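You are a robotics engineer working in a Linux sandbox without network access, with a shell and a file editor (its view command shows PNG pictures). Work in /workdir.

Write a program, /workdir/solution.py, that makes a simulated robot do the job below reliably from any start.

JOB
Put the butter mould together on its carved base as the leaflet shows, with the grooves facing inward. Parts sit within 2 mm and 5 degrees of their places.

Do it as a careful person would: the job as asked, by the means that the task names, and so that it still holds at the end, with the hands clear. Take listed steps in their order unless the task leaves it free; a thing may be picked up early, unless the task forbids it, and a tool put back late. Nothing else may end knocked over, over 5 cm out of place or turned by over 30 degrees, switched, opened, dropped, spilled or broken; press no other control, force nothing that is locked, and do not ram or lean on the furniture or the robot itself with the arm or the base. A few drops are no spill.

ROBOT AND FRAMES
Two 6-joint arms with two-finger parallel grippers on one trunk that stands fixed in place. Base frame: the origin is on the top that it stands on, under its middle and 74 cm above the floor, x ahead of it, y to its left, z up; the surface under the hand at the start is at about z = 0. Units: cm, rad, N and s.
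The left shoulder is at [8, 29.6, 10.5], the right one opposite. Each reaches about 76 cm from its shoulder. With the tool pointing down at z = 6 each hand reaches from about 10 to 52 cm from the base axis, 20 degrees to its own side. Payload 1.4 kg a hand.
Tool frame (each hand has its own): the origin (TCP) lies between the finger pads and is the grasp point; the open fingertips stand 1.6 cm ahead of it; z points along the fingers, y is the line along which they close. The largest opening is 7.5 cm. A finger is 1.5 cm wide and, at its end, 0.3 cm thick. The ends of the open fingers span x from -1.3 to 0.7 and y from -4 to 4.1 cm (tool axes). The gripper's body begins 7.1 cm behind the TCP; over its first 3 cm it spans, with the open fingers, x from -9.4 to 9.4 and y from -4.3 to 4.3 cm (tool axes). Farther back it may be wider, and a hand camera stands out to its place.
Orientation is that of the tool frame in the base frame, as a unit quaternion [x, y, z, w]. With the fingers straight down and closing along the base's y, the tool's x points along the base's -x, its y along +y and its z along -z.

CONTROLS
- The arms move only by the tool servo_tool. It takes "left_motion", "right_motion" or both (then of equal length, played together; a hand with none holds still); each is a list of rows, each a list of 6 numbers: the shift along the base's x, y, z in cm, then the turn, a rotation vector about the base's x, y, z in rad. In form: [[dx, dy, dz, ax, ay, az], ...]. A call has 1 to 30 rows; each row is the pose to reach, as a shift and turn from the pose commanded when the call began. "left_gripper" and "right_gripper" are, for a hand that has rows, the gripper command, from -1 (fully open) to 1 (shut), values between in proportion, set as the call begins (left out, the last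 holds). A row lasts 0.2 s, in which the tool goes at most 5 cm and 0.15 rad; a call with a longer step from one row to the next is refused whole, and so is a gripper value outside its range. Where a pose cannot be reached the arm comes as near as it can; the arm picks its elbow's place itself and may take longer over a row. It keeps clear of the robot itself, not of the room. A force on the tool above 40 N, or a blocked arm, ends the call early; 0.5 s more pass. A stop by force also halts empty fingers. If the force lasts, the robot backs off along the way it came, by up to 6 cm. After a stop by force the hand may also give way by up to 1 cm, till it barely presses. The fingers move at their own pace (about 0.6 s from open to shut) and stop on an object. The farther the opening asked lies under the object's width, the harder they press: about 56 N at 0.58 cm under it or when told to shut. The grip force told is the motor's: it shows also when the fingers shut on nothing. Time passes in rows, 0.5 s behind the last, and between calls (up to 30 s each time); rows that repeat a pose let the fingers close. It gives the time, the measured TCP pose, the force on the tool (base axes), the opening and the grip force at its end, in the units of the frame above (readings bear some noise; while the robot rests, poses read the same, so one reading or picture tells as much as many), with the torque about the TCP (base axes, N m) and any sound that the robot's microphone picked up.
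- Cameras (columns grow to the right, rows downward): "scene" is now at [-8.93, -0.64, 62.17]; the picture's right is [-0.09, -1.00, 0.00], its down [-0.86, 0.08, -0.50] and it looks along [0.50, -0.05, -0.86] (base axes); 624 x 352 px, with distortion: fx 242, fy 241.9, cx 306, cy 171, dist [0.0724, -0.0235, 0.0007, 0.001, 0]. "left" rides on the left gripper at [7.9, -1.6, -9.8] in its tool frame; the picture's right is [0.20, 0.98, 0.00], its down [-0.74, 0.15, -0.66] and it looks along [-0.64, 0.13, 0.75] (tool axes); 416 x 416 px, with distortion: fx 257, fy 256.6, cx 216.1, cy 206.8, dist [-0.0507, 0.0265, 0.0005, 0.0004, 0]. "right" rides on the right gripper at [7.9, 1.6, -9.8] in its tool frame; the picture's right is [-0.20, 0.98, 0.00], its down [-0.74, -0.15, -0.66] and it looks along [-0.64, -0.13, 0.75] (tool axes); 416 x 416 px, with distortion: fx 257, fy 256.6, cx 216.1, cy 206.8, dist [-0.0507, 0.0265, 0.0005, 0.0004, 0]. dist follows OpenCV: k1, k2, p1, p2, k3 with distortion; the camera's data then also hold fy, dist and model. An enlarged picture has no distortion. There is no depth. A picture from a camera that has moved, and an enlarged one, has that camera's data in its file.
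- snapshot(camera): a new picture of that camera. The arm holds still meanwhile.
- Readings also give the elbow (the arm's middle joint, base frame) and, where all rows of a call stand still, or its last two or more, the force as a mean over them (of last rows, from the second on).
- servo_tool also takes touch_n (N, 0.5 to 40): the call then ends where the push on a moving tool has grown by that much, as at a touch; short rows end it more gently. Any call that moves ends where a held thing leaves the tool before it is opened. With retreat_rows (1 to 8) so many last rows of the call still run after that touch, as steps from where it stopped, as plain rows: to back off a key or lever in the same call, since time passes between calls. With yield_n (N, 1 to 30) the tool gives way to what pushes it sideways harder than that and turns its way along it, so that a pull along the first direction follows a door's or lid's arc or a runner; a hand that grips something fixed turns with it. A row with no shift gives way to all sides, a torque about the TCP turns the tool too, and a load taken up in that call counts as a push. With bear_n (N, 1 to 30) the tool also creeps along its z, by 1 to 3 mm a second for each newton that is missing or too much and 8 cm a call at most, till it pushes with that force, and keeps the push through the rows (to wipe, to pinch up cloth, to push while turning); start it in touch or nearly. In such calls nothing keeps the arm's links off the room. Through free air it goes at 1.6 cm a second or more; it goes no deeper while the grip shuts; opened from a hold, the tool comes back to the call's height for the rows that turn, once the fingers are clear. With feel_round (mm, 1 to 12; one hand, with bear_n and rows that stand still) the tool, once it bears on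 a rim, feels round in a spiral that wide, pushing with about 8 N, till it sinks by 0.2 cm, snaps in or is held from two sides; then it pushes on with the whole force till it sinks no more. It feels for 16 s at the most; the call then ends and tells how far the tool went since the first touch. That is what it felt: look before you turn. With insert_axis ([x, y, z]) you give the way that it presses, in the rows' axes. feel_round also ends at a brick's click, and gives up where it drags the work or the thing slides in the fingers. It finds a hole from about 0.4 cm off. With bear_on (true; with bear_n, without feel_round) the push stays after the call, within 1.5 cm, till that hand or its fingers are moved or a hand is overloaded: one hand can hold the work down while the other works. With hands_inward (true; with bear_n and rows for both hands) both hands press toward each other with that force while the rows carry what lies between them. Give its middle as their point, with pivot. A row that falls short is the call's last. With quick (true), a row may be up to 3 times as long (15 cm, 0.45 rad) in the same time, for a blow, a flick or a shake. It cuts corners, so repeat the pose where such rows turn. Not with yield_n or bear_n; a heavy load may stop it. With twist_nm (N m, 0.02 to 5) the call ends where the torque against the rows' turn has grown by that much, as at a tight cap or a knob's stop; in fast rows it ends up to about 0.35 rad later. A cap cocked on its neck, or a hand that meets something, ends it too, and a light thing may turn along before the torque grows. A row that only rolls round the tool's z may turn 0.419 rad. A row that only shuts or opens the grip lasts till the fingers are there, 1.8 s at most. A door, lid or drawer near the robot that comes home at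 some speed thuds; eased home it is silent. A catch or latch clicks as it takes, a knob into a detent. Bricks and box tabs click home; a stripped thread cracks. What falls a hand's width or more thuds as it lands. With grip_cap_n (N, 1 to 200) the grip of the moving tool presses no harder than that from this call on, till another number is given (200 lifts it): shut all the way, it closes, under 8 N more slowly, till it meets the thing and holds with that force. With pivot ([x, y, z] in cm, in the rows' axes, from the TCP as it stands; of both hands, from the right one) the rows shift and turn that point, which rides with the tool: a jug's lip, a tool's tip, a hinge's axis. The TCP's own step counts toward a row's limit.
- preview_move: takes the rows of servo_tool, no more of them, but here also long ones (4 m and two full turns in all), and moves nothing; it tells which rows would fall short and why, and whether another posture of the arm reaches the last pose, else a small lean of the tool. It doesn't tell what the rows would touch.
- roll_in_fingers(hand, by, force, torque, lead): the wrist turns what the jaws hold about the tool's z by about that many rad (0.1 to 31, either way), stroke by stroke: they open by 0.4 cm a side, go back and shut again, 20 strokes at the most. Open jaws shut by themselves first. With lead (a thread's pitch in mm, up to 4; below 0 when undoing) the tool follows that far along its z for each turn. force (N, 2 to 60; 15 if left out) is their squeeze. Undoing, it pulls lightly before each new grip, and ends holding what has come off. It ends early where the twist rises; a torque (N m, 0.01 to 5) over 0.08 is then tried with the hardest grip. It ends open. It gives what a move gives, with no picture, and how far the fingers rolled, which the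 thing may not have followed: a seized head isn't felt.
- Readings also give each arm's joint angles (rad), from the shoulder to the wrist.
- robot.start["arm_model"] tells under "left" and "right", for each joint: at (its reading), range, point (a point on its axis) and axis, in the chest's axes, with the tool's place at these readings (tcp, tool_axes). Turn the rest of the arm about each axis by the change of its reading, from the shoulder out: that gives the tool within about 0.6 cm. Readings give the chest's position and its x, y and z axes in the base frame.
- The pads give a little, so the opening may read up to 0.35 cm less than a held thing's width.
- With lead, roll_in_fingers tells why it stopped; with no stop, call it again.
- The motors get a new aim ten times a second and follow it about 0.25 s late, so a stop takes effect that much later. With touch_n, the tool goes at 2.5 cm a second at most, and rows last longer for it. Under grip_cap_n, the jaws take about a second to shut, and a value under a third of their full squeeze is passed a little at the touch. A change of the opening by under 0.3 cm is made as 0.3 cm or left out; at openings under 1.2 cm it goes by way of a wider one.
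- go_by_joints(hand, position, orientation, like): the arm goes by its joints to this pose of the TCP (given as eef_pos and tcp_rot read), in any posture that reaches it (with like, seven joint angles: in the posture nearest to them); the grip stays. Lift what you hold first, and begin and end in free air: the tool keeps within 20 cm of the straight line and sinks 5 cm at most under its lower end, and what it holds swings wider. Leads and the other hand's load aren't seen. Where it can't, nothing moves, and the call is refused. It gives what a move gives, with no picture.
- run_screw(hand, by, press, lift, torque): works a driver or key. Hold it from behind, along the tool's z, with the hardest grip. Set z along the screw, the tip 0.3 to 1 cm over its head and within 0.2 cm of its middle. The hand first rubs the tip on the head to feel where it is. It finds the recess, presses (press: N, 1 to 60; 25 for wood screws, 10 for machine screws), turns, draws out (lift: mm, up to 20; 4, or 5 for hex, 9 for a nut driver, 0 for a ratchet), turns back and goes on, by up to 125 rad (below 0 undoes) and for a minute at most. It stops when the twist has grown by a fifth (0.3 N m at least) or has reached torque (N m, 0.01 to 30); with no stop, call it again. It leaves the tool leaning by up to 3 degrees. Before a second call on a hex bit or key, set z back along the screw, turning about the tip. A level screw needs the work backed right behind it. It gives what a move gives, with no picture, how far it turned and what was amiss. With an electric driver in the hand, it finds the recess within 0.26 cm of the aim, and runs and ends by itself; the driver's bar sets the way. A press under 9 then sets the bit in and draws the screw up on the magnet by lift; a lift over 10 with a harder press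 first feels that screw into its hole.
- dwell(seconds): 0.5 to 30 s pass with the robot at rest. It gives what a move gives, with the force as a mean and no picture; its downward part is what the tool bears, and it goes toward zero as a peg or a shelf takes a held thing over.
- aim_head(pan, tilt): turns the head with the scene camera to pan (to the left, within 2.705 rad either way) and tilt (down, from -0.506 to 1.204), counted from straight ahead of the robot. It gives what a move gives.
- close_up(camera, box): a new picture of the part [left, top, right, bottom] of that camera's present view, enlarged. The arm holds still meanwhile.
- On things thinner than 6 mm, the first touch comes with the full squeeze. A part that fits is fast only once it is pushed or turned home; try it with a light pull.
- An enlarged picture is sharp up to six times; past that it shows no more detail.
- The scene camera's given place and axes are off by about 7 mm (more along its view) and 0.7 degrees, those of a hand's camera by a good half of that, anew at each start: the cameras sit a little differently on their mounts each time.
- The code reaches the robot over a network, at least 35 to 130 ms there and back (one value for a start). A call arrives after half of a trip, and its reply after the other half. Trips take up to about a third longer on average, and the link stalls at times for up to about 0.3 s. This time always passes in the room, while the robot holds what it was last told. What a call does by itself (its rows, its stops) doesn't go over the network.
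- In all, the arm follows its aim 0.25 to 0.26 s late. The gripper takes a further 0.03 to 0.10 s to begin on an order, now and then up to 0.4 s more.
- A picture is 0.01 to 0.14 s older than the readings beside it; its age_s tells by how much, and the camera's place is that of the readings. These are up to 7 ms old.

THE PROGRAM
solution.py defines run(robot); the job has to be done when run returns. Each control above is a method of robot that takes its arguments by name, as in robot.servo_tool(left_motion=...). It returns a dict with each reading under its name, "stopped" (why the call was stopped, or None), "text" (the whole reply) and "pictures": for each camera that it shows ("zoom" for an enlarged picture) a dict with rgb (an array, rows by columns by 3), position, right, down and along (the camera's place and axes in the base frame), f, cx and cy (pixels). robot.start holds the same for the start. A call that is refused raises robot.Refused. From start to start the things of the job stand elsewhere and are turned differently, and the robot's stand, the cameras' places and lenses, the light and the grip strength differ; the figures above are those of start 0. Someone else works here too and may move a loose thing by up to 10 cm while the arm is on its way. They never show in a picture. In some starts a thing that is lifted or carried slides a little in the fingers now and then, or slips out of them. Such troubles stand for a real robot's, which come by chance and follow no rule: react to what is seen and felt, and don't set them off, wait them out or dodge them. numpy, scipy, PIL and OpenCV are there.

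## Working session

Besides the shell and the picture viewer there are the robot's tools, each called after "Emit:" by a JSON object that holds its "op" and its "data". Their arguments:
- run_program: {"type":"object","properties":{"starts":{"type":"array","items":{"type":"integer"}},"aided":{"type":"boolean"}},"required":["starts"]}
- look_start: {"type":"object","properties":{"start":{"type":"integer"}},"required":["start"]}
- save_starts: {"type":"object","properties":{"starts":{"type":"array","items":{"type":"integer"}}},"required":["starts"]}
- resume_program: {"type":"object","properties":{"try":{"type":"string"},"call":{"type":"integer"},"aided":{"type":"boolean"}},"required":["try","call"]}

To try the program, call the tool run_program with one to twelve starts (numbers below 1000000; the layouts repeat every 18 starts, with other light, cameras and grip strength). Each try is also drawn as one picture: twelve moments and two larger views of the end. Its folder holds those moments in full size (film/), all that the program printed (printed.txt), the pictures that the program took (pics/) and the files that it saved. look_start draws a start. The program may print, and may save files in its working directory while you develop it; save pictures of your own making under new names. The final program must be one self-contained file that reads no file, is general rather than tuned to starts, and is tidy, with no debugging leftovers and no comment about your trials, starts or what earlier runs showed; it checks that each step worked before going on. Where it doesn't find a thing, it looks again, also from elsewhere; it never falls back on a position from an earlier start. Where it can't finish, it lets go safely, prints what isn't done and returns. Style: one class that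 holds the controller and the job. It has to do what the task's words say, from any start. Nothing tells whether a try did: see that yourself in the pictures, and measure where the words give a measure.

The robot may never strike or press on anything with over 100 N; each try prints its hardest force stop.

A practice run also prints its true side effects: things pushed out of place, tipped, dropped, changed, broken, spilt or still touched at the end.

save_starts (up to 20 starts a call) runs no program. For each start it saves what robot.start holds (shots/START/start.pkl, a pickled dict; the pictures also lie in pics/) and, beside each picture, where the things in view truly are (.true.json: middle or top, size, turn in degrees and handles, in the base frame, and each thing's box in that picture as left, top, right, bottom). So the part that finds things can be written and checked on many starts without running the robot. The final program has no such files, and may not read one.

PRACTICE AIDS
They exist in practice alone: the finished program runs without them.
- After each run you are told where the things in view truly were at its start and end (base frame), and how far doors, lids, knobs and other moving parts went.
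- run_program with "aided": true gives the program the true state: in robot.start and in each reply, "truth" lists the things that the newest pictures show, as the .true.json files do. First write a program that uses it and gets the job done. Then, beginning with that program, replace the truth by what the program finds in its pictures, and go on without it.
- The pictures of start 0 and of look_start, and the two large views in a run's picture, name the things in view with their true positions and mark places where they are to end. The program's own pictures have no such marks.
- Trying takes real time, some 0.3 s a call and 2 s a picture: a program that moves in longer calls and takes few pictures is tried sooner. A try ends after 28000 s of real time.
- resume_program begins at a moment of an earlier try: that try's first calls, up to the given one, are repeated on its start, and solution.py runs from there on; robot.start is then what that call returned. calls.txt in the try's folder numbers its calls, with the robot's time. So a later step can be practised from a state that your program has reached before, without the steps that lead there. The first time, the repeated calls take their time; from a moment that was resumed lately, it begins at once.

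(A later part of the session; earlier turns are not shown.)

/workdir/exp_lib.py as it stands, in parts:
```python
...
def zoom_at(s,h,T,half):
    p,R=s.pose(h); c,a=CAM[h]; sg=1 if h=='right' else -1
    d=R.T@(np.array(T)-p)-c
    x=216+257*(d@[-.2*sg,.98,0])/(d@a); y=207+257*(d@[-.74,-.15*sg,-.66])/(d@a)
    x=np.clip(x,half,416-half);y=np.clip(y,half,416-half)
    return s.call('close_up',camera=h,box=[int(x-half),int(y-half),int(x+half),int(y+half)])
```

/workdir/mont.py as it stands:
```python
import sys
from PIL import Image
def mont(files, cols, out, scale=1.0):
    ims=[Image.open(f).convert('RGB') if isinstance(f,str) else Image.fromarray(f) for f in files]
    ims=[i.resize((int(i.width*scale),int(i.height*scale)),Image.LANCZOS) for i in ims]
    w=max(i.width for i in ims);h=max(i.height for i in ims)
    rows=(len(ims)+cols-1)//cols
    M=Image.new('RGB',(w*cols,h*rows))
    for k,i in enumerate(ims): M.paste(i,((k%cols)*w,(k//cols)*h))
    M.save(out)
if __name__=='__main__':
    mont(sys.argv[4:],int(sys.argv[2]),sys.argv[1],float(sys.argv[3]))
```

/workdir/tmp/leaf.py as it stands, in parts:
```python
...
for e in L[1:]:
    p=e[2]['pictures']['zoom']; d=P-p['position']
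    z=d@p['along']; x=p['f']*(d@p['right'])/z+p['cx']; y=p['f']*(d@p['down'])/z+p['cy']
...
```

View /workdir/tmp/a.png

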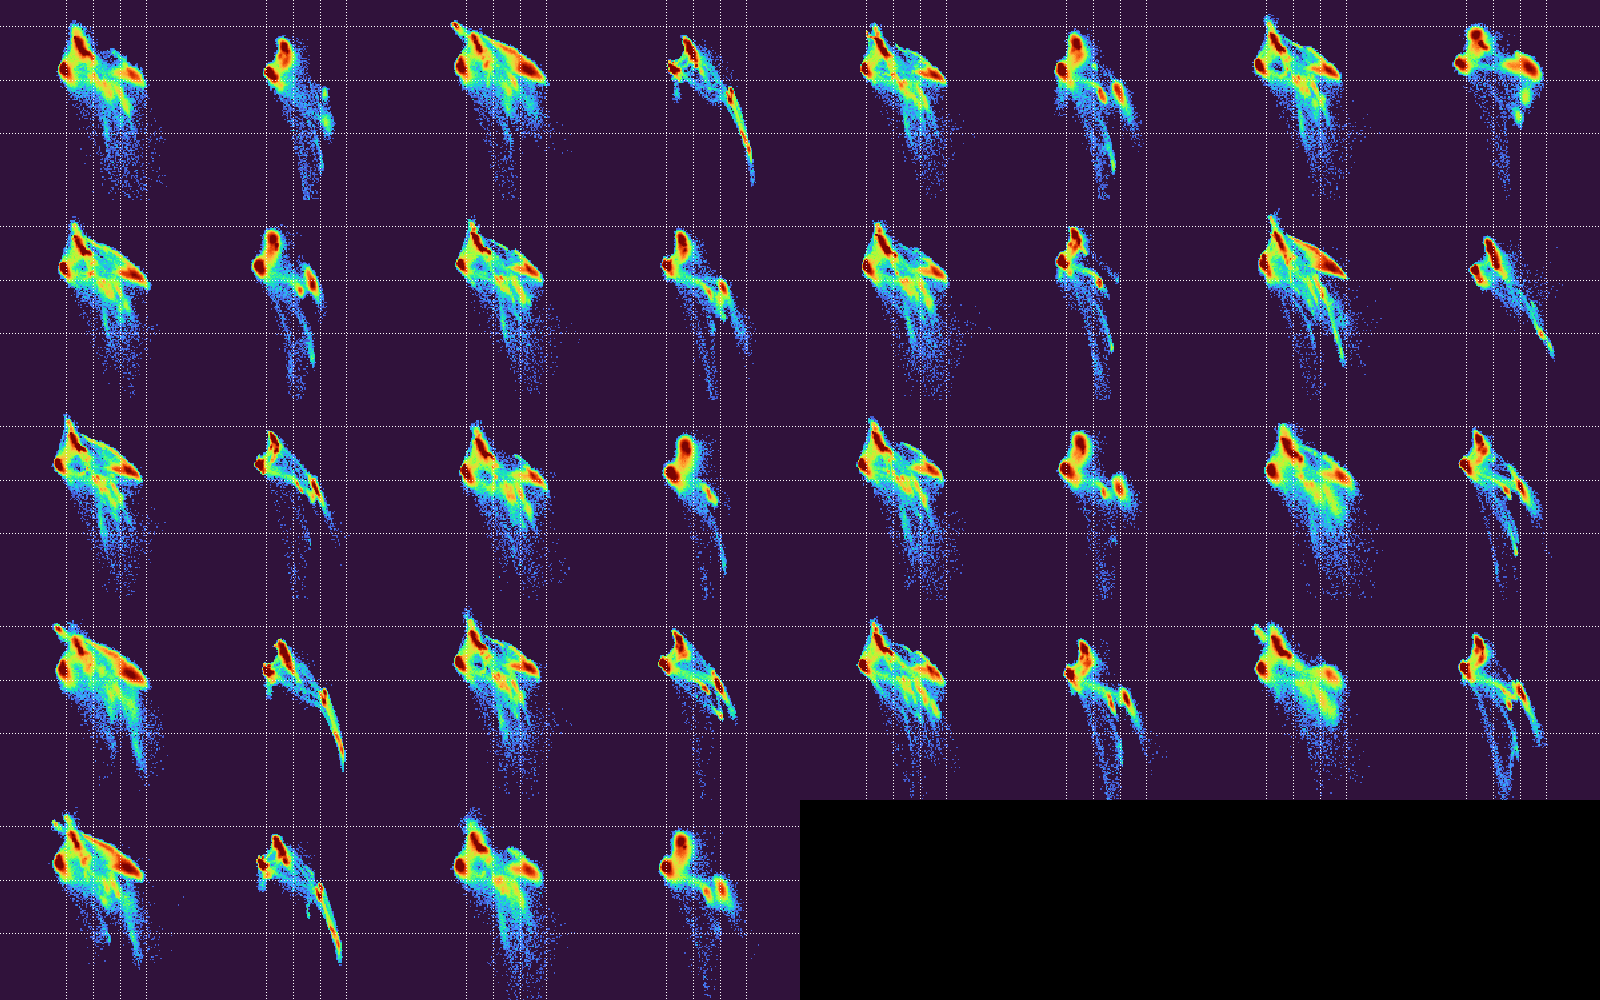

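```bash
cd /workdir; mkdir -p src; cat > src/a_math.py <<'EOF'
"""Assembles the butter mould: sides, end boards, ties, plunger, in the leaflet's order.

Lengths are in cm, angles in rad, poses are 4 x 4 matrices. The parts are found by fitting
their known shapes to the pictures, and the same fit tells where each hand truly is.
"""
import itertools
from types import SimpleNamespace as Record

import cv2
import numpy as np
from scipy.spatial.transform import Rotation

DEG = np.pi / 180
X, Y, Z = np.eye(3)


# ---------------------------------------------------------------- poses

def turn(vector):
    return cv2.Rodrigues(np.asarray(vector, float))[0]


def turn_of(rotation):
    return Rotation.from_matrix(rotation).as_rotvec()


def pose(place=(0, 0, 0), rotation=None):
    out = np.eye(4)
    out[:3, 3] = place
    if rotation is not None:
        out[:3, :3] = rotation
    return out


def flat_pose(x, y, z, yaw):
    return pose((x, y, z), turn(Z * yaw))


def inverse(frame):
    return pose(-frame[:3, :3].T @ frame[:3, 3], frame[:3, :3].T)


def carry(frame, points):
    return np.asarray(points, float) @ frame[:3, :3].T + frame[:3, 3]


def nudge(frame, step):
    """The frame, shifted by step[:3] and turned about its own origin by step[3:], in base axes."""
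    return pose(frame[:3, 3] + step[:3], turn(step[3:]) @ frame[:3, :3])


def gap(goal, frame):
    """The step that nudges frame onto goal."""
    return np.r_[goal[:3, 3] - frame[:3, 3], turn_of(goal[:3, :3] @ frame[:3, :3].T)]


def blend(first, second, share):
    return nudge(first, gap(second, first) * share)


def lifted(frame, height):
    return pose(Z * height) @ frame


def yaw_of(frame):
    return np.arctan2(frame[1, 0], frame[0, 0])


def skew(v):
    return np.array([[0, -v[2], v[1]], [v[2], 0, -v[0]], [-v[1], v[0], 0]])


def norm(v):
    return float(np.linalg.norm(v))

EOF
cat > src/b_shapes.py <<'EOF'

# ---------------------------------------------------------------- shapes

def mirrored(boxes, axes):
    """The boxes (x0, x1, y0, y1, z0, z1) together with their mirror images along the axes."""
    for axis in axes:
        flipped = [list(box) for box in boxes]
        for box in flipped:
            box[2 * axis:2 * axis + 2] = -box[2 * axis + 1], -box[2 * axis]
        boxes = list(boxes) + flipped
    return list(boxes)


def creases(boxes):
    """The straight edges of a union of boxes, as pairs of end points."""
    cuts = [np.unique(boxes[:, :, axis].round(4)) for axis in range(3)]
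    middles = np.stack(np.meshgrid(*[(c[1:] + c[:-1]) / 2 for c in cuts], indexing="ij"), -1)[..., None, :]
    solid = np.pad(((middles > boxes[:, 0]) & (middles < boxes[:, 1])).all(-1).any(-1), 1)
    edges = []
    for a, b, c in ((0, 1, 2), (1, 2, 0), (2, 0, 1)):
        cells = solid.transpose(a, b, c).astype(int)
        code = cells[:, :-1, :-1] + 2 * cells[:, 1:, :-1] + 4 * cells[:, :-1, 1:] + 8 * cells[:, 1:, 1:]
        code[np.isin(code, (3, 5, 10, 12, 15))] = 0
        for j, k in zip(*np.nonzero(code.any(0))):
            ends = np.flatnonzero(np.diff(code[:, j, k]))
            for i0, i1 in zip(ends, ends[1:]):
                if code[i0 + 1, j, k]:
                    edge = np.zeros((2, 3))
                    edge[:, a], edge[:, b], edge[:, c] = (cuts[a][i0], cuts[a][i1]), cuts[b][j], cuts[c][k]
                    edges.append(edge)
    return np.array(edges)


def corners(box):
    return np.array(list(itertools.product(*box.T)))


def shape(boxes, posts=()):
    """A solid of boxes and upright round posts (radius, z0, z1), with its origin under its middle."""
    sharp = np.array(boxes, float).reshape(-1, 3, 2).transpose(0, 2, 1)
    blunt = [[(-r, -r, z0), (r, r, z1)] for r, z0, z1 in posts]
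    solid = np.array(list(sharp) + blunt)
    ring = np.array([turn(Z * a) @ X for a in np.arange(10) * np.pi / 5])
    hulls = [corners(box) for box in sharp]
    hulls += [np.r_[ring * r + Z * z0, ring * r + Z * z1] for r, z0, z1 in posts]
    bounds = np.array([solid[:, 0].min(0), solid[:, 1].max(0)])
    return Record(boxes=solid, sharp=len(sharp), edges=creases(sharp), hulls=hulls, bounds=bounds)

EOF
cat > src/c_vision.py <<'EOF'

# ---------------------------------------------------------------- pictures

def ramp(value, low, high):
    return np.clip((value - low) / (high - low), 0, 1)


def camera_pose(picture):
    axes = np.array([picture["right"], picture["down"], picture["along"]]).T
    return pose(picture["position"], Rotation.from_matrix(axes).as_matrix())


def chroma(rgb, blur):
    smooth = cv2.GaussianBlur(rgb.astype(np.float32), (0, 0), blur) + 4
    return np.log(smooth[..., 0] / smooth[..., 1]), np.log(smooth[..., 1] / smooth[..., 2])


def make_view(picture, carrier, mount, tint):
    """A picture, ready for fitting. Its camera rides on carrier; tint is the table's chroma."""
    rgb = picture["rgb"].astype(np.float32)
    red, yellow = chroma(rgb, 0.8)
    red, yellow = red - tint[0], yellow - tint[1]
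    wood = ramp(red + 0.25 * np.clip(yellow, 0, 0.6), 0.17, 0.33) * ramp(yellow, -0.04, 0.06)
    grey = cv2.GaussianBlur(yellow, (0, 0), 1.2) < -0.09
    layers = np.dstack([rgb.mean(2), rgb[..., 0] - np.exp(tint[0]) * rgb[..., 1], wood, grey]).astype(np.float32)
    return Record(rgb=picture["rgb"], layers=layers, wood=wood, grey=grey, red=red, yellow=yellow,
                  carrier=carrier, mount=mount, size=np.array(rgb.shape[1::-1]),
                  focal=np.array([picture["f"], picture.get("fy", picture["f"])]),
                  centre=np.array([picture["cx"], picture["cy"]]),
                  lens=np.array(picture.get("dist", np.zeros(5)), float))


def eye(view):
    return view.carrier.pose @ view.mount


def project(view, points, frame=None):
    """Pixels and depths of points that are given in the base frame."""
    frame = eye(view) if frame is None else frame
    local = (points - frame[:3, 3]) @ frame[:3, :3]
    flat = local[..., :2] / np.maximum(local[..., 2:], 0.5)
    if view.lens.any():
        k1, k2, p1, p2, k3 = view.lens
        x, y = flat[..., 0], flat[..., 1]
        r2 = np.minimum(x * x + y * y, 3.0)
        scale = 1 + r2 * (k1 + r2 * (k2 + r2 * k3))
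        flat = np.stack([x * scale + 2 * p1 * x * y + p2 * (r2 + 2 * x * x),
                         y * scale + 2 * p2 * x * y + p1 * (r2 + 2 * y * y)], -1)
    return flat * view.focal + view.centre, local[..., 2]


def sight_lines(view, pixels):
    """Base-frame directions through the pixels, scaled to a depth of one."""
    flat = (np.asarray(pixels, float) - view.centre) / view.focal
    if view.lens.any():
        flat = cv2.undistortPoints(flat.reshape(-1, 1, 2), np.eye(3), view.lens).reshape(flat.shape)
    return np.concatenate([flat, np.ones(flat.shape[:-1] + (1,))], -1) @ eye(view)[:3, :3].T


def in_frame(view, pixels, margin=0):
    return ((pixels > margin) & (pixels < view.size - 1 - margin)).all(-1)


def cast(origin, lines, things, shrink=0.0):
    """For each line: the depth, thing and flat face that it meets first (-1: none or round)."""
    depth = np.full(len(lines), np.inf)
    owner, face = np.full(len(lines), -1), np.full(len(lines), -1)
    for index, thing in enumerate(things):
        rotation = thing.pose[:3, :3]
        start, ways = (origin - thing.pose[:3, 3]) @ rotation, lines @ rotation
        ways = 1 / np.where(np.abs(ways) < 1e-9, 1e-9, ways)
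        low, high = (thing.shape.bounds[0] - start) * ways, (thing.shape.bounds[1] - start) * ways
        near = np.flatnonzero(np.minimum(low, high).max(1) < np.maximum(low, high).min(1))
        if not len(near):
            continue
        boxes = thing.shape.boxes
        low = (boxes[:, 0] + shrink - start) * ways[near, None]
        high = (boxes[:, 1] - shrink - start) * ways[near, None]
        entries = np.minimum(low, high)
        entry = entries.max(2)
        entry = np.where((entry < np.maximum(low, high).min(2)) & (entry > 0), entry, np.inf)
        first, rows = entry.argmin(1), np.arange(len(near))
        axis = entries[rows, first].argmax(1)
        level = boxes[first, (ways[near, axis] < 0).astype(int), axis]
        label = np.where(first < thing.shape.sharp, axis + 3 * np.round(level * 20 + 1000).astype(int), -1)
        closer = entry[rows, first] < depth[near]
        hit = near[closer]
        depth[hit], owner[hit], face[hit] = entry[rows, first][closer], index, label[closer]
    return depth, owner, face


def outline(view, things, spacing):
    """Points along the visible edges of the things, with what lies to either side of them."""
    frame = eye(view)
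    local, ways, owners, lines = [], [], [], []
    for index, thing in enumerate(things):
        edges = thing.shape.edges
        pixels, depth = project(view, carry(thing.pose, edges), frame)
        length = np.linalg.norm(pixels[:, 1] - pixels[:, 0], axis=1)
        counts = np.where(depth.max(1) > 2, np.minimum(length / spacing, 150), 0).astype(int)
        line = np.repeat(np.arange(len(edges)), counts)
        share = (np.arange(len(line)) - (np.cumsum(counts) - counts)[line] + 1) / (counts[line] + 1)
        span = edges[line, 1] - edges[line, 0]
        local.append(edges[line, 0] + span * share[:, None])
        ways.append(span / np.linalg.norm(span, axis=1, keepdims=True) @ thing.pose[:3, :3].T)
        owners.append(np.full(len(line), index))
        lines.append(line)
    points = np.concatenate([carry(thing.pose, own) for thing, own in zip(things, local)])
    local, ways, owners, lines = map(np.concatenate, (local, ways, owners, lines))
    pixels, depth = project(view, points, frame)
    keep = np.flatnonzero(in_frame(view, pixels, 4) & (depth > 2))
    keep = keep[cast(frame[:3, 3], points[keep] - frame[:3, 3], things, 0.003)[0] > 0.999]
    local, points, ways, owners, lines, pixels = (a[keep] for a in (local, points, ways, owners, lines, pixels))
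    along = project(view, points + 0.01 * ways, frame)[0] - pixels
    along /= np.linalg.norm(along, axis=1, keepdims=True) + 1e-12
    across = along[:, ::-1] * [1, -1]
    probes = pixels[:, None] + across[:, None] * np.array([-3.0, -0.6, 0.6, 3.0])[:, None]
    owner, face = np.zeros((2, 0, 4), int)
    if len(pixels):
        _, owner, face = cast(frame[:3, 3], sight_lines(view, probes.reshape(-1, 2)), things)
        owner, face = owner.reshape(-1, 4), face.reshape(-1, 4)
    label = owner * 100000 + face
    rim = (owner[:, :2] < 0).all(1).astype(int) - (owner[:, 2:] < 0).all(1)
    wide = (label[:, 0] == label[:, 1]) & (label[:, 2] == label[:, 3])
    rounded = ((owner >= 0) & (face < 0)).any(1)
    usable = (label[:, 1] != label[:, 2]) & ~rounded & ((rim != 0) | wide)
    return Record(view=view, local=local[usable], owners=owners[usable], lines=lines[usable], pixels=pixels[usable],
                  along=along[usable], across=across[usable], rim=rim[usable], wide=wide[usable])


def find_edges(marks, reach):
    """Adds to each outline point the three clearest edges within reach pixels across it."""
    step = 0.5 if reach < 7 else 1.0
    offsets = np.arange(-reach - 3, reach + 3.01, step)
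    slides = np.linspace(-3, 3, 5)
    count = len(marks.pixels)
    marks.offsets, marks.strength, marks.open = np.zeros((count, 3)), np.zeros((count, 3)), np.zeros(count, bool)
    if not count:
        return marks
    grid = (marks.pixels[:, None, None] + marks.across[:, None, None] * offsets[:, None]
            + marks.along[:, None, None] * slides[:, None, None]).reshape(count, -1, 2).astype(np.float32)
    profile = cv2.remap(marks.view.layers, grid[..., 0], grid[..., 1], cv2.INTER_LINEAR,
                        borderMode=cv2.BORDER_REPLICATE).reshape(count, len(slides), -1, 4).mean(1)
    light, warmth, wood, grey = (np.ascontiguousarray(profile[..., k]) for k in range(4))
    taps = np.arange(-3, 3.01, step)
    slope = taps * np.exp(-taps ** 2 / 1.6)
    slope = (slope / slope[slope > 0].sum())[None].astype(np.float32)
    box = np.full((1, len(taps)), 1 / len(taps), np.float32)
    level = cv2.filter2D(light, -1, box) + 15
    woody, hidden = cv2.filter2D(wood, -1, box), cv2.filter2D(grey, -1, box) > 0.12
    rim = marks.rim[:, None]
    change = np.where(rim != 0, rim * cv2.filter2D(warmth, -1, slope) * 2, np.abs(cv2.filter2D(light, -1, slope)))
    trust = np.where(rim != 0, ramp(rim * cv2.filter2D(wood, -1, slope), 0.03, 0.25), ramp(woody, 0.4, 0.7))
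    inner = np.abs(offsets[1:-1]) <= reach
    left, mid, right = change[:, :-2], change[:, 1:-1], change[:, 2:]
    strength = ramp(mid / level[:, 1:-1], 0.02, 0.16) * trust[:, 1:-1]
    strength *= (mid > left) & (mid >= right) & inner & ~hidden[:, 1:-1]
    place = offsets[1:-1] + step * 0.5 * (right - left) / np.maximum(2 * mid - left - right, 1e-6)
    best = np.argsort(-strength, 1)[:, :3]
    marks.strength = np.take_along_axis(strength, best, 1)
    marks.offsets = np.where(marks.strength > 0, np.take_along_axis(place, best, 1), 1e3)
    marks.open = ~hidden[:, len(offsets) // 2]
    return marks


# ---------------------------------------------------------------- fitting

def link(child, parent, expected, spread):
    """The belief that child sits at expected in parent's frame (the base's, for None).

    spread holds six standard deviations along and about the child's axes, or is a 6 x 6 covariance.
    """
    spread = np.asarray(spread, float)
    weight = np.diag(1 / spread) if spread.ndim == 1 else np.linalg.inv(np.linalg.cholesky(spread))
    return Record(child=child, parent=parent, expected=expected, weight=weight)


def link_terms(links, slots):
    size = 6 * len(slots)
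    matrix, vector, cost = np.eye(size) * 1e-6, np.zeros(size), 0.0
    for tie in links:
        goal = tie.expected if tie.parent is None else tie.parent.pose @ tie.expected
        axes = tie.weight @ np.kron(np.eye(2), goal[:3, :3].T)
        slope = np.zeros((6, size))
        if id(tie.child) in slots:
            slope[:, slots[id(tie.child)]] = axes
        if id(tie.parent) in slots:
            lever = np.eye(6)
            lever[:3, 3:] = -skew(goal[:3, 3] - tie.parent.pose[:3, 3])
            slope[:, slots[id(tie.parent)]] = -axes @ lever
        error = axes @ gap(tie.child.pose, goal)
        matrix += slope.T @ slope
        vector -= slope.T @ error
        cost += error @ error
    return matrix, vector, cost


def edge_terms(marks, things, slots, slack):
    """Normal equations of one picture; edges more than about slack pixels off count little."""
    view, frame = marks.view, eye(marks.view)
    frames = np.array([thing.pose for thing in things])[marks.owners]
    points = np.einsum("nij,nj->ni", frames[:, :3, :3], marks.local) + frames[:, :3, 3]
    pixels, depth = project(view, points, frame)
    misses = marks.offsets - ((pixels - marks.pixels) * marks.across).sum(1)[:, None]
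    merit = marks.strength / (1 + (misses / slack) ** 2) ** 2
    rows, pick = np.arange(len(points)), merit.argmax(1)
    marks.miss, marks.merit = misses[rows, pick], merit[rows, pick]
    across = marks.across * view.focal
    flat = ((points - frame[:3, 3]) @ frame[:3, :2]) / depth[:, None]
    push = np.c_[across, -(across * flat).sum(1)] / depth[:, None] @ frame[:3, :3].T
    slope = np.zeros((len(points), 6 * len(slots)))
    for index, thing in enumerate(things):
        own = marks.owners == index
        if id(thing) in slots and own.any():
            slope[own, slots[id(thing)]] = np.c_[push[own], np.cross(points[own] - thing.pose[:3, 3], push[own])]
    if id(view.carrier) in slots:
        slope[:, slots[id(view.carrier)]] -= np.c_[push, np.cross(points - view.carrier.pose[:3, 3], push)]
    _, group, members = np.unique(marks.owners * 1000 + marks.lines, return_inverse=True, return_counts=True)
    shared = (0.02 * view.focal[0] / depth) ** 2 + 0.15 ** 2
    weight = marks.merit * np.where(marks.wide, 1, 0.3) / (0.3 * slack ** 2 + 0.5 * shared * members[group])
    return slope.T @ (slope * weight[:, None]), slope.T @ (weight * np.where(weight > 0, marks.miss, 0))


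def fit(views, things, free, links, reaches=(8, 4, 2), spacing=7):
    """Moves the free bodies (things and camera carriers) till the things' edges meet the pictures'."""
    slots = {id(body): slice(6 * k, 6 * k + 6) for k, body in enumerate(free)}
    for reach in reaches:
        found = [find_edges(outline(view, things, spacing), reach) for view in views]
        found = [marks for marks in found if len(marks.pixels)]
        for slack in (0.7 * reach, 0.5 * reach, 0.35 * reach, 0.35 * reach):
            matrix, vector, cost = link_terms(links, slots)
            for marks in found:
                more, pull = edge_terms(marks, things, slots, max(slack, 0.8))
                matrix, vector = matrix + more, vector + pull
            step = np.linalg.solve(matrix, vector)
            for body in free:
                body.pose = nudge(body.pose, step[slots[id(body)]])
    covariance = np.linalg.inv(matrix)
    return Record(found=found, things=things, cost=cost, covariance=covariance, slots=slots)


def support(result, thing):
    """How many of the thing's outline points lie in open view, and the share that met an edge."""
    index = [other is thing for other in result.things].index(True)
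    seen = met = 0
    for marks in result.found:
        own = (marks.owners == index) & marks.open
        seen += own.sum()
        met += (own & (np.abs(marks.miss) < 1.2) & (marks.merit > 0.03)).sum()
    return int(seen), met / max(seen, 1)


def silhouette(view, things, scale=1.0, frame=None):
    mask = np.zeros(np.round(view.size[::-1] * scale).astype(int), np.uint8)
    for thing in things:
        for hull in thing.shape.hulls:
            pixels, depth = project(view, carry(thing.pose, hull), frame)
            if depth.min() > 1:
                spots = np.clip(((pixels + 0.5) * scale - 0.5) * 8, -3e4, 3e4).round().astype(np.int32)
                cv2.fillConvexPoly(mask, cv2.convexHull(spots), 1, cv2.LINE_8, 3)
    return mask

EOF
cat > dev.py <<'EOF'
import sys,pickle,json,time
sys.path.insert(0,'/workdir')
from mont import mont
def load_src(names):
    g={}
    for n in names: exec(compile(open('/workdir/src/'+n).read(),n,'exec'),g)
    return g
def draw(G,view,things,scale=2,marks=None):
    import cv2,numpy as np
    im=cv2.resize(view.rgb,None,fx=scale,fy=scale,interpolation=cv2.INTER_CUBIC)
    if marks is None:
        m=G['outline'](view,things,4)
        for p in m.pixels: cv2.circle(im,tuple(np.round(((p+.5)*scale-.5)*8).astype(int)),4,(0,255,255),-1,cv2.LINE_AA,3)
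    else:
        for p,o,mi,me in zip(marks.pixels,marks.open,marks.miss,marks.merit):
            c=(90,90,255) if not o else (0,255,0) if abs(mi)<1.2 and me>.03 else (255,0,0)
            cv2.circle(im,tuple(np.round(((p+.5)*scale-.5)*8).astype(int)),8,c,-1,cv2.LINE_AA,3)
    return im
EOF
cat > tmp/geo.py <<'EOF'
import sys; sys.path.insert(0,'/workdir')
from dev import *
G=load_src(['a_math.py','b_shapes.py','c_vision.py']); globals().update(G)
np.set_printoptions(precision=3,suppress=True,linewidth=170)
P=dict(bl=9.8,bw=6.4,bh=2.2,sx=8.1,sy0=2.9,sy1=4.5,sf=1.4, sl=8.,st=.7,sh=6.2,shx=6.8,shz=5.8,g0=5.3,g1=6.3,gy=.2, et=.4,ew=3.45,eh=5.4, tw=.55,tl=4.85,th=2.6,tz=1.6,ty=4.5, pl=5.3,pw=2.9,ph=1.2)
def shapes(P):
    p=Record(**P)
    return dict(
 base=shape([(-p.bl,p.bl,-p.bw,p.bw,0,p.sf),(-p.bl,p.bl,-p.sy0,p.sy0,0,p.bh)]+mirrored([(-p.bl,p.bl,p.sy1,p.bw,0,p.bh)],[1])+mirrored([(p.sx,p.bl,-p.bw,p.bw,0,p.bh)],[0])),
 side=shape([(-p.sl,p.sl,-p.st,p.gy,0,p.shz),(-p.shx,p.shx,-p.st,p.gy,0,p.sh),(-p.g0,p.g0,-p.st,p.st,0,p.sh)]+mirrored([(p.g1,p.shx,-p.st,p.st,0,p.sh),(p.g1,p.sl,-p.st,p.st,0,p.shz)],[0])),
 board=shape([(-p.et,p.et,-p.ew,p.ew,0,p.eh)]),
 tie=shape([(-p.tw,p.tw,-p.tl,p.tl,p.tz,p.th)]+mirrored([(-p.tw,p.tw,p.ty,p.tl,0,p.th)],[1])),
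 plunger=shape([(-p.pl,p.pl,-p.pw,p.pw,0,p.ph)],[(1.2,1.2,2),(.9,2,5.6),(1.5,5.6,8.4)]))
def truth_things(truth,S):
    return [Record(kind=o['name'].split()[-1],shape=S[o['name'].split()[-1]],pose=flat_pose(*o['centre'][:2],0,o['yaw']*DEG)) for o in truth if o['name'].split()[-1] in S]
def coarse(view,things,reach=45):
    m=silhouette(view,things).astype('f4')
    s=np.where(view.grey,0,view.wood*2-1).astype('f4')
    s=cv2.copyMakeBorder(s,reach,reach,reach,reach,cv2.BORDER_CONSTANT,value=0)
    c=cv2.matchTemplate(s,m,cv2.TM_CCORR); _,_,_,l=cv2.minMaxLoc(c)
    d=(np.array(l)-reach)/view.focal
    ys,xs=np.nonzero(m); c0=np.array([xs.mean(),ys.mean()])
    a,b=sight_lines(view,[c0,c0+np.array(l)-reach]); a/=norm(a); b/=norm(b)
    e=eye(view); e=nudge(e,np.r_[0,0,0,np.cross(b,a)]); view.carrier.pose=e@inverse(view.mount)
if __name__=='__main__':
    S=shapes(P)
    L=pickle.load(open('runs/005_start13/log.pkl','rb'))
    things=truth_things(L[0][2]['truth'],S)
    ims=[]
    for e in L:
        r=e[2]
        if 'right_eef_pos' in r: last=r
        if e[0]=='snapshot':
            pic=r['pictures']['right']
            T=pose(last['right_eef_pos'],Rotation.from_quat(last['right_tcp_rot']).as_matrix())
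            hand=Record(pose=T.copy()); M=inverse(T)@camera_pose(pic)
            v=make_view(pic,hand,M,(0,.3))
            t=time.time()
            coarse(v,things)
            res=fit([v],things,[hand],[link(hand,None,T,[1,1,1,.08,.08,.08])],(16,10,6,3,2))
            g=gap(hand.pose,T)
            print(np.array(last['right_joint angles'])[[0,1,3,4,5,6]],g[:3],g[3:]/DEG,[round(support(res,x)[1],2) for x in things if support(res,x)[0]>20],round(time.time()-t,2))
            ims.append(draw(G,v,things,1.3,res.found[0]))
    print(M)
    mont(ims[:14:3]+ims[15::4],3,'tmp/a.png')
EOF
python3 tmp/geo.py
```

```text
[ 0.414  0.019  1.874  1.225  1.721 -1.698] [-0.351  1.002 -0.535] [ 0.125 -3.965  0.32 ] [np.float64(0.97), np.float64(0.95), np.float64(0.37), np.float64(1.0)] 0.06
[ 0.656 -0.016  1.99   1.173  1.95  -1.553] [-0.35   1.143 -0.712] [ 0.491 -3.126  0.52 ] [np.float64(0.98), np.float64(1.0)] 0.05
[-0.059  0.012  1.857  1.232  1.147 -1.468] [ 0.092  0.867 -0.447] [-1.34  -3.584  0.501] [np.float64(0.88), np.float64(0.93), np.float64(0.96)] 0.05
[ 0.358  0.126  1.77   1.278  1.717 -1.332] [-0.09   1.03  -0.704] [-0.023 -3.613  0.362] [np.float64(0.91), np.float64(0.92), np.float64(0.88), np.float64(0.94)] 0.05
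[ 0.616  0.201  1.778  1.304  1.963 -1.201] [-0.255  1.073 -0.993] [ 1.028 -3.833  0.425] [np.float64(0.97), np.float64(0.96), np.float64(0.87)] 0.05
[-0.093 -0.185  2.026  1.121  1.211 -1.098] [ 0.253  0.746 -0.436] [-1.323 -3.758 -0.057] [np.float64(0.8), np.float64(0.96), np.float64(0.88)] 0.05
[ 0.415  0.398  1.44   1.447  1.695 -0.707] [ 0.256  1.025 -1.124] [ 0.298 -3.823  0.347] [np.float64(0.95), np.float64(0.82)] 0.05
[ 0.246  0.171  1.684  1.189  1.545 -0.286] [ 0.539  0.863 -0.765] [-0.373 -3.806  0.289] [np.float64(0.9), np.float64(1.0), np.float64(1.0), np.float64(0.9)] 0.05
[ 0.241 -0.072  1.803  1.197  1.546 -0.099] [ 0.307  0.557 -0.519] [ 0.034 -4.256  0.499] [np.float64(0.97), np.float64(1.0), np.float64(0.88), np.float64(0.91)] 0.04
[0.236 0.101 1.723 1.169 1.597 0.194] [ 0.656  0.501 -0.513] [ 0.004 -3.369  0.344] [np.float64(0.86), np.float64(1.0)] 0.05
[ 0.382 -0.056  1.916  1.089  1.778  0.819] [ 0.686  0.319 -0.114] [ 0.344 -3.053 -0.171] [np.float64(0.81)] 0.05
[0.154 0.211 1.496 1.421 1.621 1.306] [ 0.389 -0.208 -0.489] [-0.191 -2.831  0.336] [np.float64(0.76), np.float64(0.95), np.float64(0.92)] 0.05
[0.332 0.222 1.595 1.384 1.887 1.778] [ 0.121 -0.091  0.084] [ 1.137 -2.851 -0.023] [np.float64(0.7), np.float64(1.0)] 0.04
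[0.171 0.213 1.518 1.408 1.548 1.82 ] [ 0.036 -0.129 -0.34 ] [-0.118 -2.692  0.348] [np.float64(0.86)] 0.04
[ 0.923  0.194  1.555  1.272  1.473 -0.688] [-0.477  1.9   -0.798] [ 0.942 -3.781 -0.066] [np.float64(0.96), np.float64(0.98), np.float64(0.91)] 0.03
[ 0.93   0.18   1.621  1.176  1.559 -0.033] [-0.074  1.806 -0.837] [ 0.853 -3.756  0.   ] [np.float64(0.99), np.float64(0.98), np.float64(1.0)] 0.04
[0.946 0.038 1.756 0.99  1.611 0.117] [-0.004  1.881 -0.449] [ 0.754 -3.67  -0.291] [np.float64(0.98), np.float64(0.94), np.float64(1.0)] 0.03
[ 1.208 -0.112  2.012  0.827  2.114  0.864] [ 0.1    1.559 -0.016] [ 1.347 -2.856 -0.053] [np.float64(0.66), np.float64(1.0), np.float64(0.99), np.float64(0.93)] 0.04
[ 1.283 -0.007  1.916  0.96   2.286  1.171] [-0.004  1.411 -0.019] [ 1.593 -2.784  0.136] [np.float64(0.84), np.float64(0.99), np.float64(0.96), np.float64(0.72)] 0.04
[0.606 0.061 1.854 1.091 1.25  1.965] [-0.291  0.643 -0.945] [ 0.076 -3.913  0.469] [np.float64(0.76), np.float64(0.61), np.float64(0.98), np.float64(0.6), np.float64(0.9)] 0.05
[ 0.773  0.543  1.21   1.388  1.587 -1.386] [-0.513  1.481 -0.837] [ 0.634 -3.501  0.098] [np.float64(0.6), np.float64(1.0)] 0.04
[ 0.702  0.501  1.274  1.281  1.382 -1.124] [-0.47   1.701 -0.682] [ 0.272 -4.028  0.327] [np.float64(0.96), np.float64(0.93), np.float64(0.61)] 0.03
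[0.74  0.452 1.333 1.216 1.566 0.005] [ 0.264  1.478 -0.968] [ 0.777 -3.985  0.122] [np.float64(0.94), np.float64(0.98), np.float64(1.0)] 0.03
[0.702 0.672 1.035 1.368 1.62  0.67 ] [ 0.2    1.005 -0.879] [ 1.25 -3.81  0.87] [np.float64(0.61), np.float64(0.73)] 0.04
[0.831 0.375 1.48  1.073 1.758 0.737] [ 0.424  1.196 -0.691] [ 0.766 -3.467  0.313] [np.float64(0.64), np.float64(0.97), np.float64(0.93), np.float64(0.96)] 0.04
[ 0.75   0.422  1.307  1.351  1.009 -1.452] [-0.864  1.828 -0.568] [ 0.312 -4.066  0.485] [np.float64(0.99), np.float64(1.0)] 0.03
[ 1.161 -0.11   1.862  0.808  1.56  -0.005] [-0.491  2.281 -0.284] [ 1.364 -3.35  -0.559] [np.float64(0.98), np.float64(0.88), np.float64(1.0)] 0.03
[1.166 0.387 1.187 1.319 1.576 0.017] [-0.665  2.223 -1.108] [ 1.549 -3.643  0.168] [np.float64(0.93), np.float64(0.91), np.float64(1.0)] 0.03
[1.307 0.185 1.52  1.047 1.805 0.518] [-0.391  1.982 -0.523] [ 1.622 -2.718  0.181] [np.float64(0.96), np.float64(1.0), np.float64(1.0)] 0.03
[[-0.204 -0.737 -0.645  7.873]
 [ 0.979 -0.154 -0.133  1.551]
 [-0.001 -0.658  0.753 -9.972]
 [ 0.     0.     0.     1.   ]]
```

View /workdir/tmp/a.png

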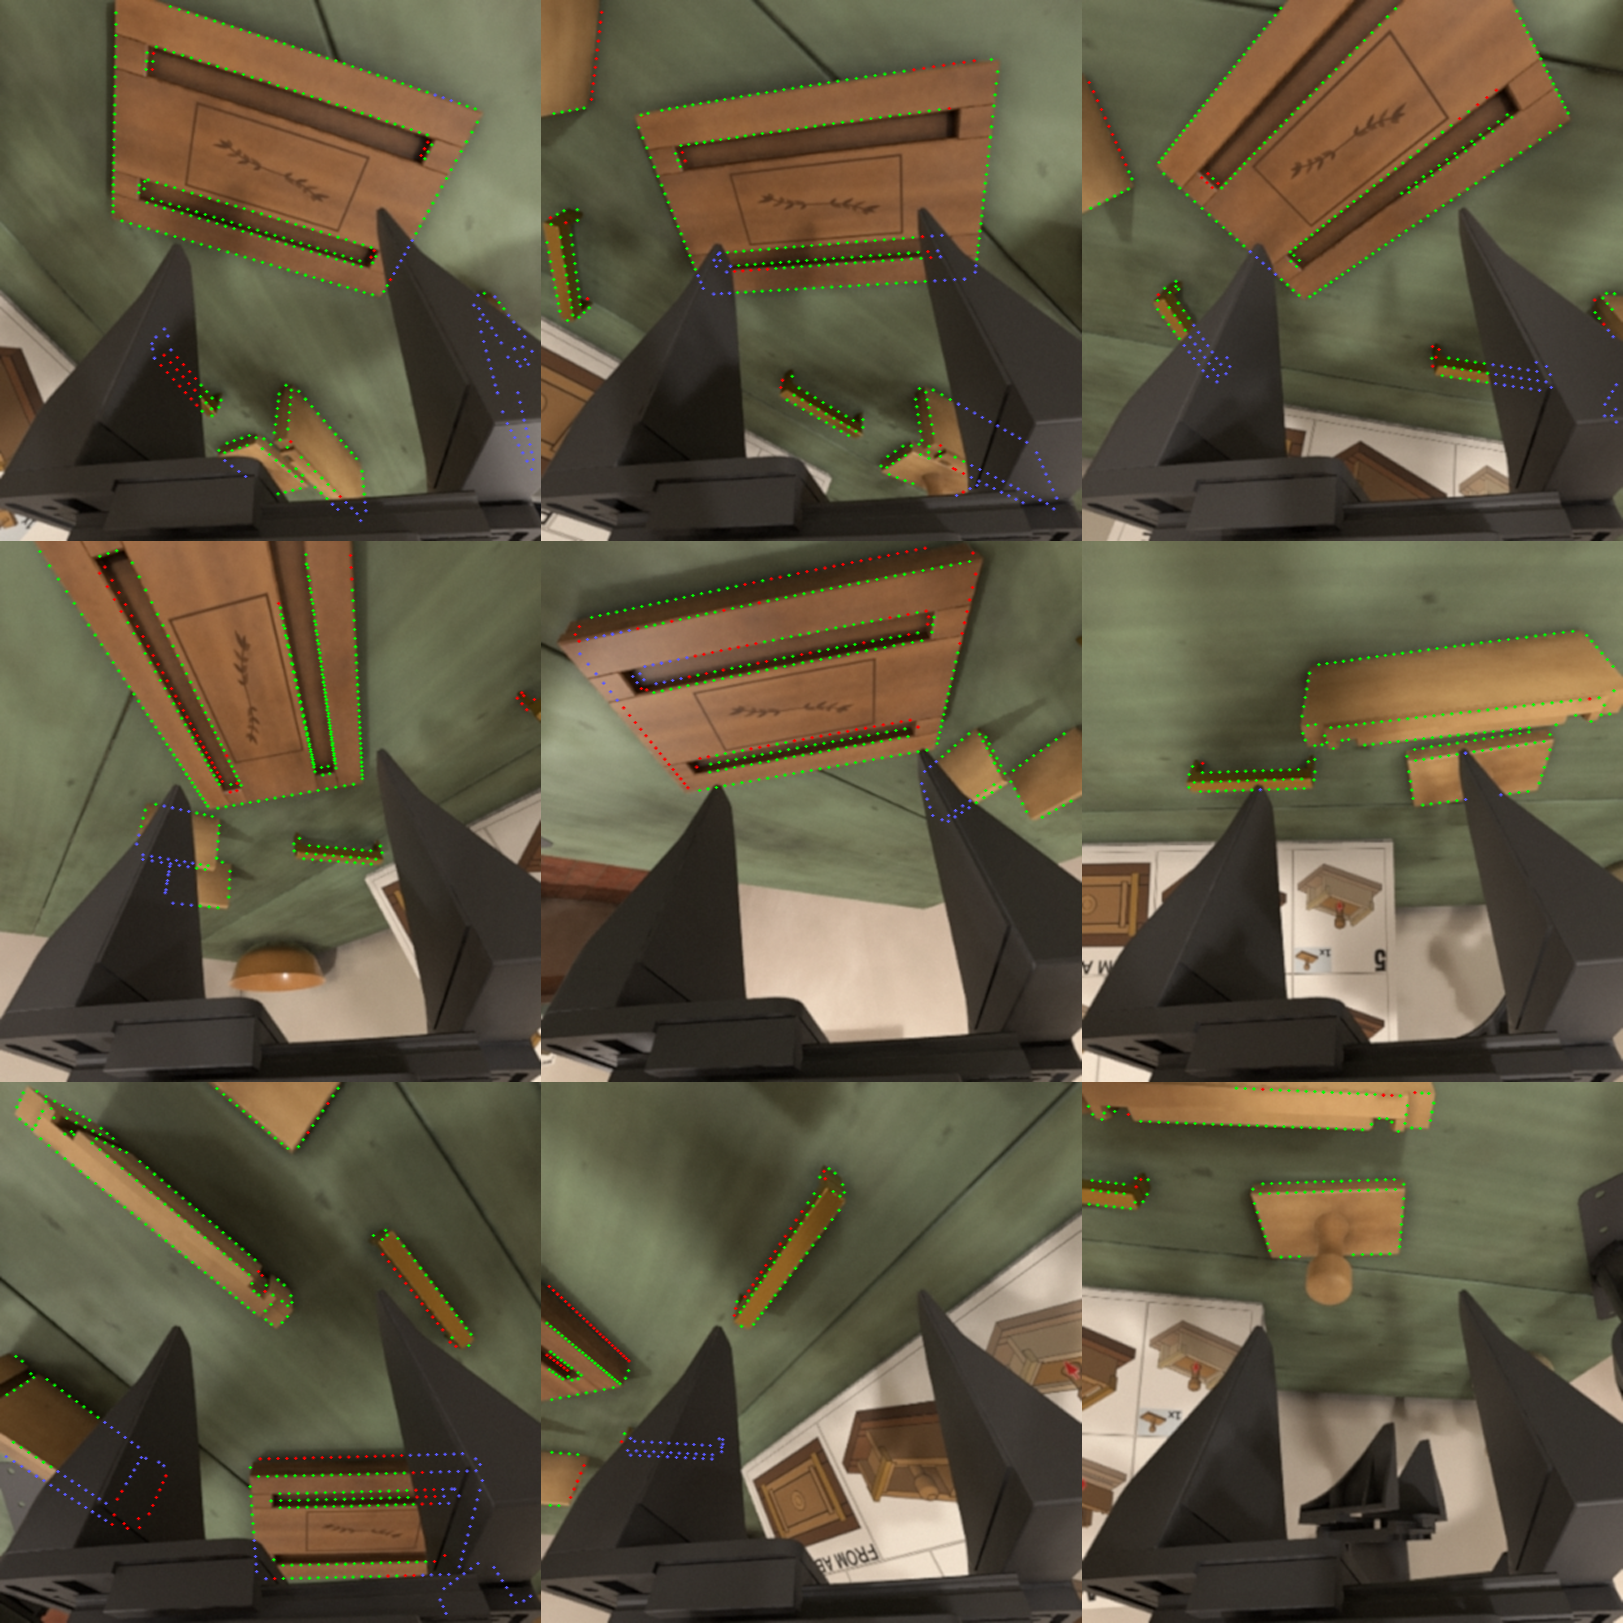

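```bash
cd /workdir; cat > tmp/geo2.py <<'EOF'
exec(open('/workdir/tmp/geo.py').read().split("if __name__")[0])
def load(run,S):
    L=pickle.load(open(f'runs/{run}/log.pkl','rb'))
    things=truth_things(L[0][2]['truth'],S); views=[];hands=[]
    for e in L:
        r=e[2]
        if 'right_eef_pos' in r: last=r
        if e[0]=='snapshot':
            pic=r['pictures']['right']
            T=pose(last['right_eef_pos'],Rotation.from_quat(last['right_tcp_rot']).as_matrix())
            hand=Record(pose=T.copy(),read=T,q=np.array(last['right_joint angles'])[[0,1,3,4,5,6]],cam=camera_pose(pic)); M=inverse(T)@camera_pose(pic)
            v=make_view(pic,hand,M,(0,.3)); coarse(v,things)
            fit([v],things,[hand],[link(hand,None,T,[1,1,1,.08,.08,.08])],(16,10,6,3,2))
            views.append(v);hands.append(hand)
        if e[0]=='close_up':
            views.append(make_view(r['pictures']['zoom'],hand,M,(0,.3)))
    return things,views,hands
S=shapes(P)
things,views,hands=load('005_start13',S)
links=[link(t,None,t.pose.copy(),[.05,.05,1e-3,1e-4,1e-4,.006]) for t in things]+[link(h,None,h.read,[2,2,2,.1,.1,.1]) for h in hands]
free=things+hands
slots={id(b):slice(6*k,6*k+6) for k,b in enumerate(free)}
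names=list(P); n=6*len(free); P0=dict(P)
for it,reach in enumerate((6,5,4,4,3,3,3,2,2,2)):
    S=shapes(P)
    for t in things:t.shape=S[t.kind]
    dS=[shapes({**P,k:P[k]+.002}) for k in names]
    A,b,_=link_terms(links,slots)
    A=np.pad(A,(0,len(names)));b=np.pad(b,(0,len(names)))
    for i,k in enumerate(names):
        w=1/(.01 if k in 'bl bw bh'.split() else .3)**2; A[n+i,n+i]+=w; b[n+i]+=w*(P0[k]-P[k])
    errs=[]
    for v in views:
        m=find_edges(outline(v,things,6),reach)
        if not len(m.pixels): continue
        slack=max(.8,reach*.4)
        edge_terms(m,things,slots,slack)
        fr=eye(v); F=np.array([t.pose for t in things])[m.owners]
        pts=np.einsum('nij,nj->ni',F[:,:3,:3],m.local)+F[:,:3,3]
        px,d=project(v,pts); ac=m.across*v.focal; fl=((pts-fr[:3,3])@fr[:3,:2])/d[:,None]
        push=np.c_[ac,-(ac*fl).sum(1)]/d[:,None]@fr[:3,:3].T
        J=np.zeros((len(pts),n+len(names)))
        for i,t in enumerate(things):
            o=m.owners==i
            J[o,slots[id(t)]]=np.c_[push[o],np.cross(pts[o]-t.pose[:3,3],push[o])]
            for j,D in enumerate(dS):
                de=(D[t.kind].edges-t.shape.edges).mean(1)/.002
                dirs=t.shape.edges[:,1]-t.shape.edges[:,0]; de[dirs!=0]=0
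                J[o,n+j]=(de[m.lines[o]]@t.pose[:3,:3].T*push[o]).sum(1)
        J[:,slots[id(v.carrier)]]-=np.c_[push,np.cross(pts-v.carrier.pose[:3,3],push)]
        w=m.merit*m.wide/.5**2; mi=np.where(w>0,m.miss,0)
        A+=J.T@(J*w[:,None]);b+=J.T@(w*mi); errs+=list(mi[w>.5])
    s=np.linalg.solve(A,b)
    for x in free:x.pose=nudge(x.pose,s[slots[id(x)]])
    for i,k in enumerate(names):P[k]+=s[n+i]
    print(it,np.std(errs),len(errs))
sd=np.sqrt(np.diag(np.linalg.inv(A))[n:])
print(' '.join(f'{k}={P[k]:.3f}({P0[k]},{d:.3f})' for k,d in zip(names,sd)))
pickle.dump([(h.q,h.read,h.pose,h.cam) for h in hands],open('tmp/hands13.pkl','wb'))
mont([draw(G,v,things,1.3) for v in views if not v.lens.any()][:12:2],3,'tmp/a.png')
EOF
python3 tmp/geo2.py
```

```text
0 0.8044926813271138 11253
1 0.45662768404234055 11257
2 0.3883618803023449 11187
3 0.37986474216075006 11194
4 0.34131434215538053 11096
5 0.3409114544030364 11080
6 0.34102783442557333 11085
7 0.29415421406031833 10827
8 0.2845312959719272 10745
9 0.28072615205265894 10704
bl=9.796(9.8,0.006) bw=6.390(6.4,0.004) bh=2.077(2.2,0.006) sx=7.998(8.1,0.008) sy0=2.933(2.9,0.003) sy1=4.436(4.5,0.004) sf=1.311(1.4,0.008) sl=8.024(8.0,0.009) st=0.711(0.7,0.001) sh=6.152(6.2,0.007) shx=6.819(6.8,0.008) shz=5.749(5.8,0.007) g0=5.330(5.3,0.008) g1=6.264(6.3,0.008) gy=0.192(0.2,0.002) et=0.405(0.4,0.008) ew=3.471(3.45,0.007) eh=5.334(5.4,0.011) tw=0.546(0.55,0.001) tl=4.854(4.85,0.005) th=2.431(2.6,0.005) tz=1.370(1.6,0.005) ty=4.460(4.5,0.005) pl=5.348(5.3,0.006) pw=2.944(2.9,0.004) ph=1.168(1.2,0.003)
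```

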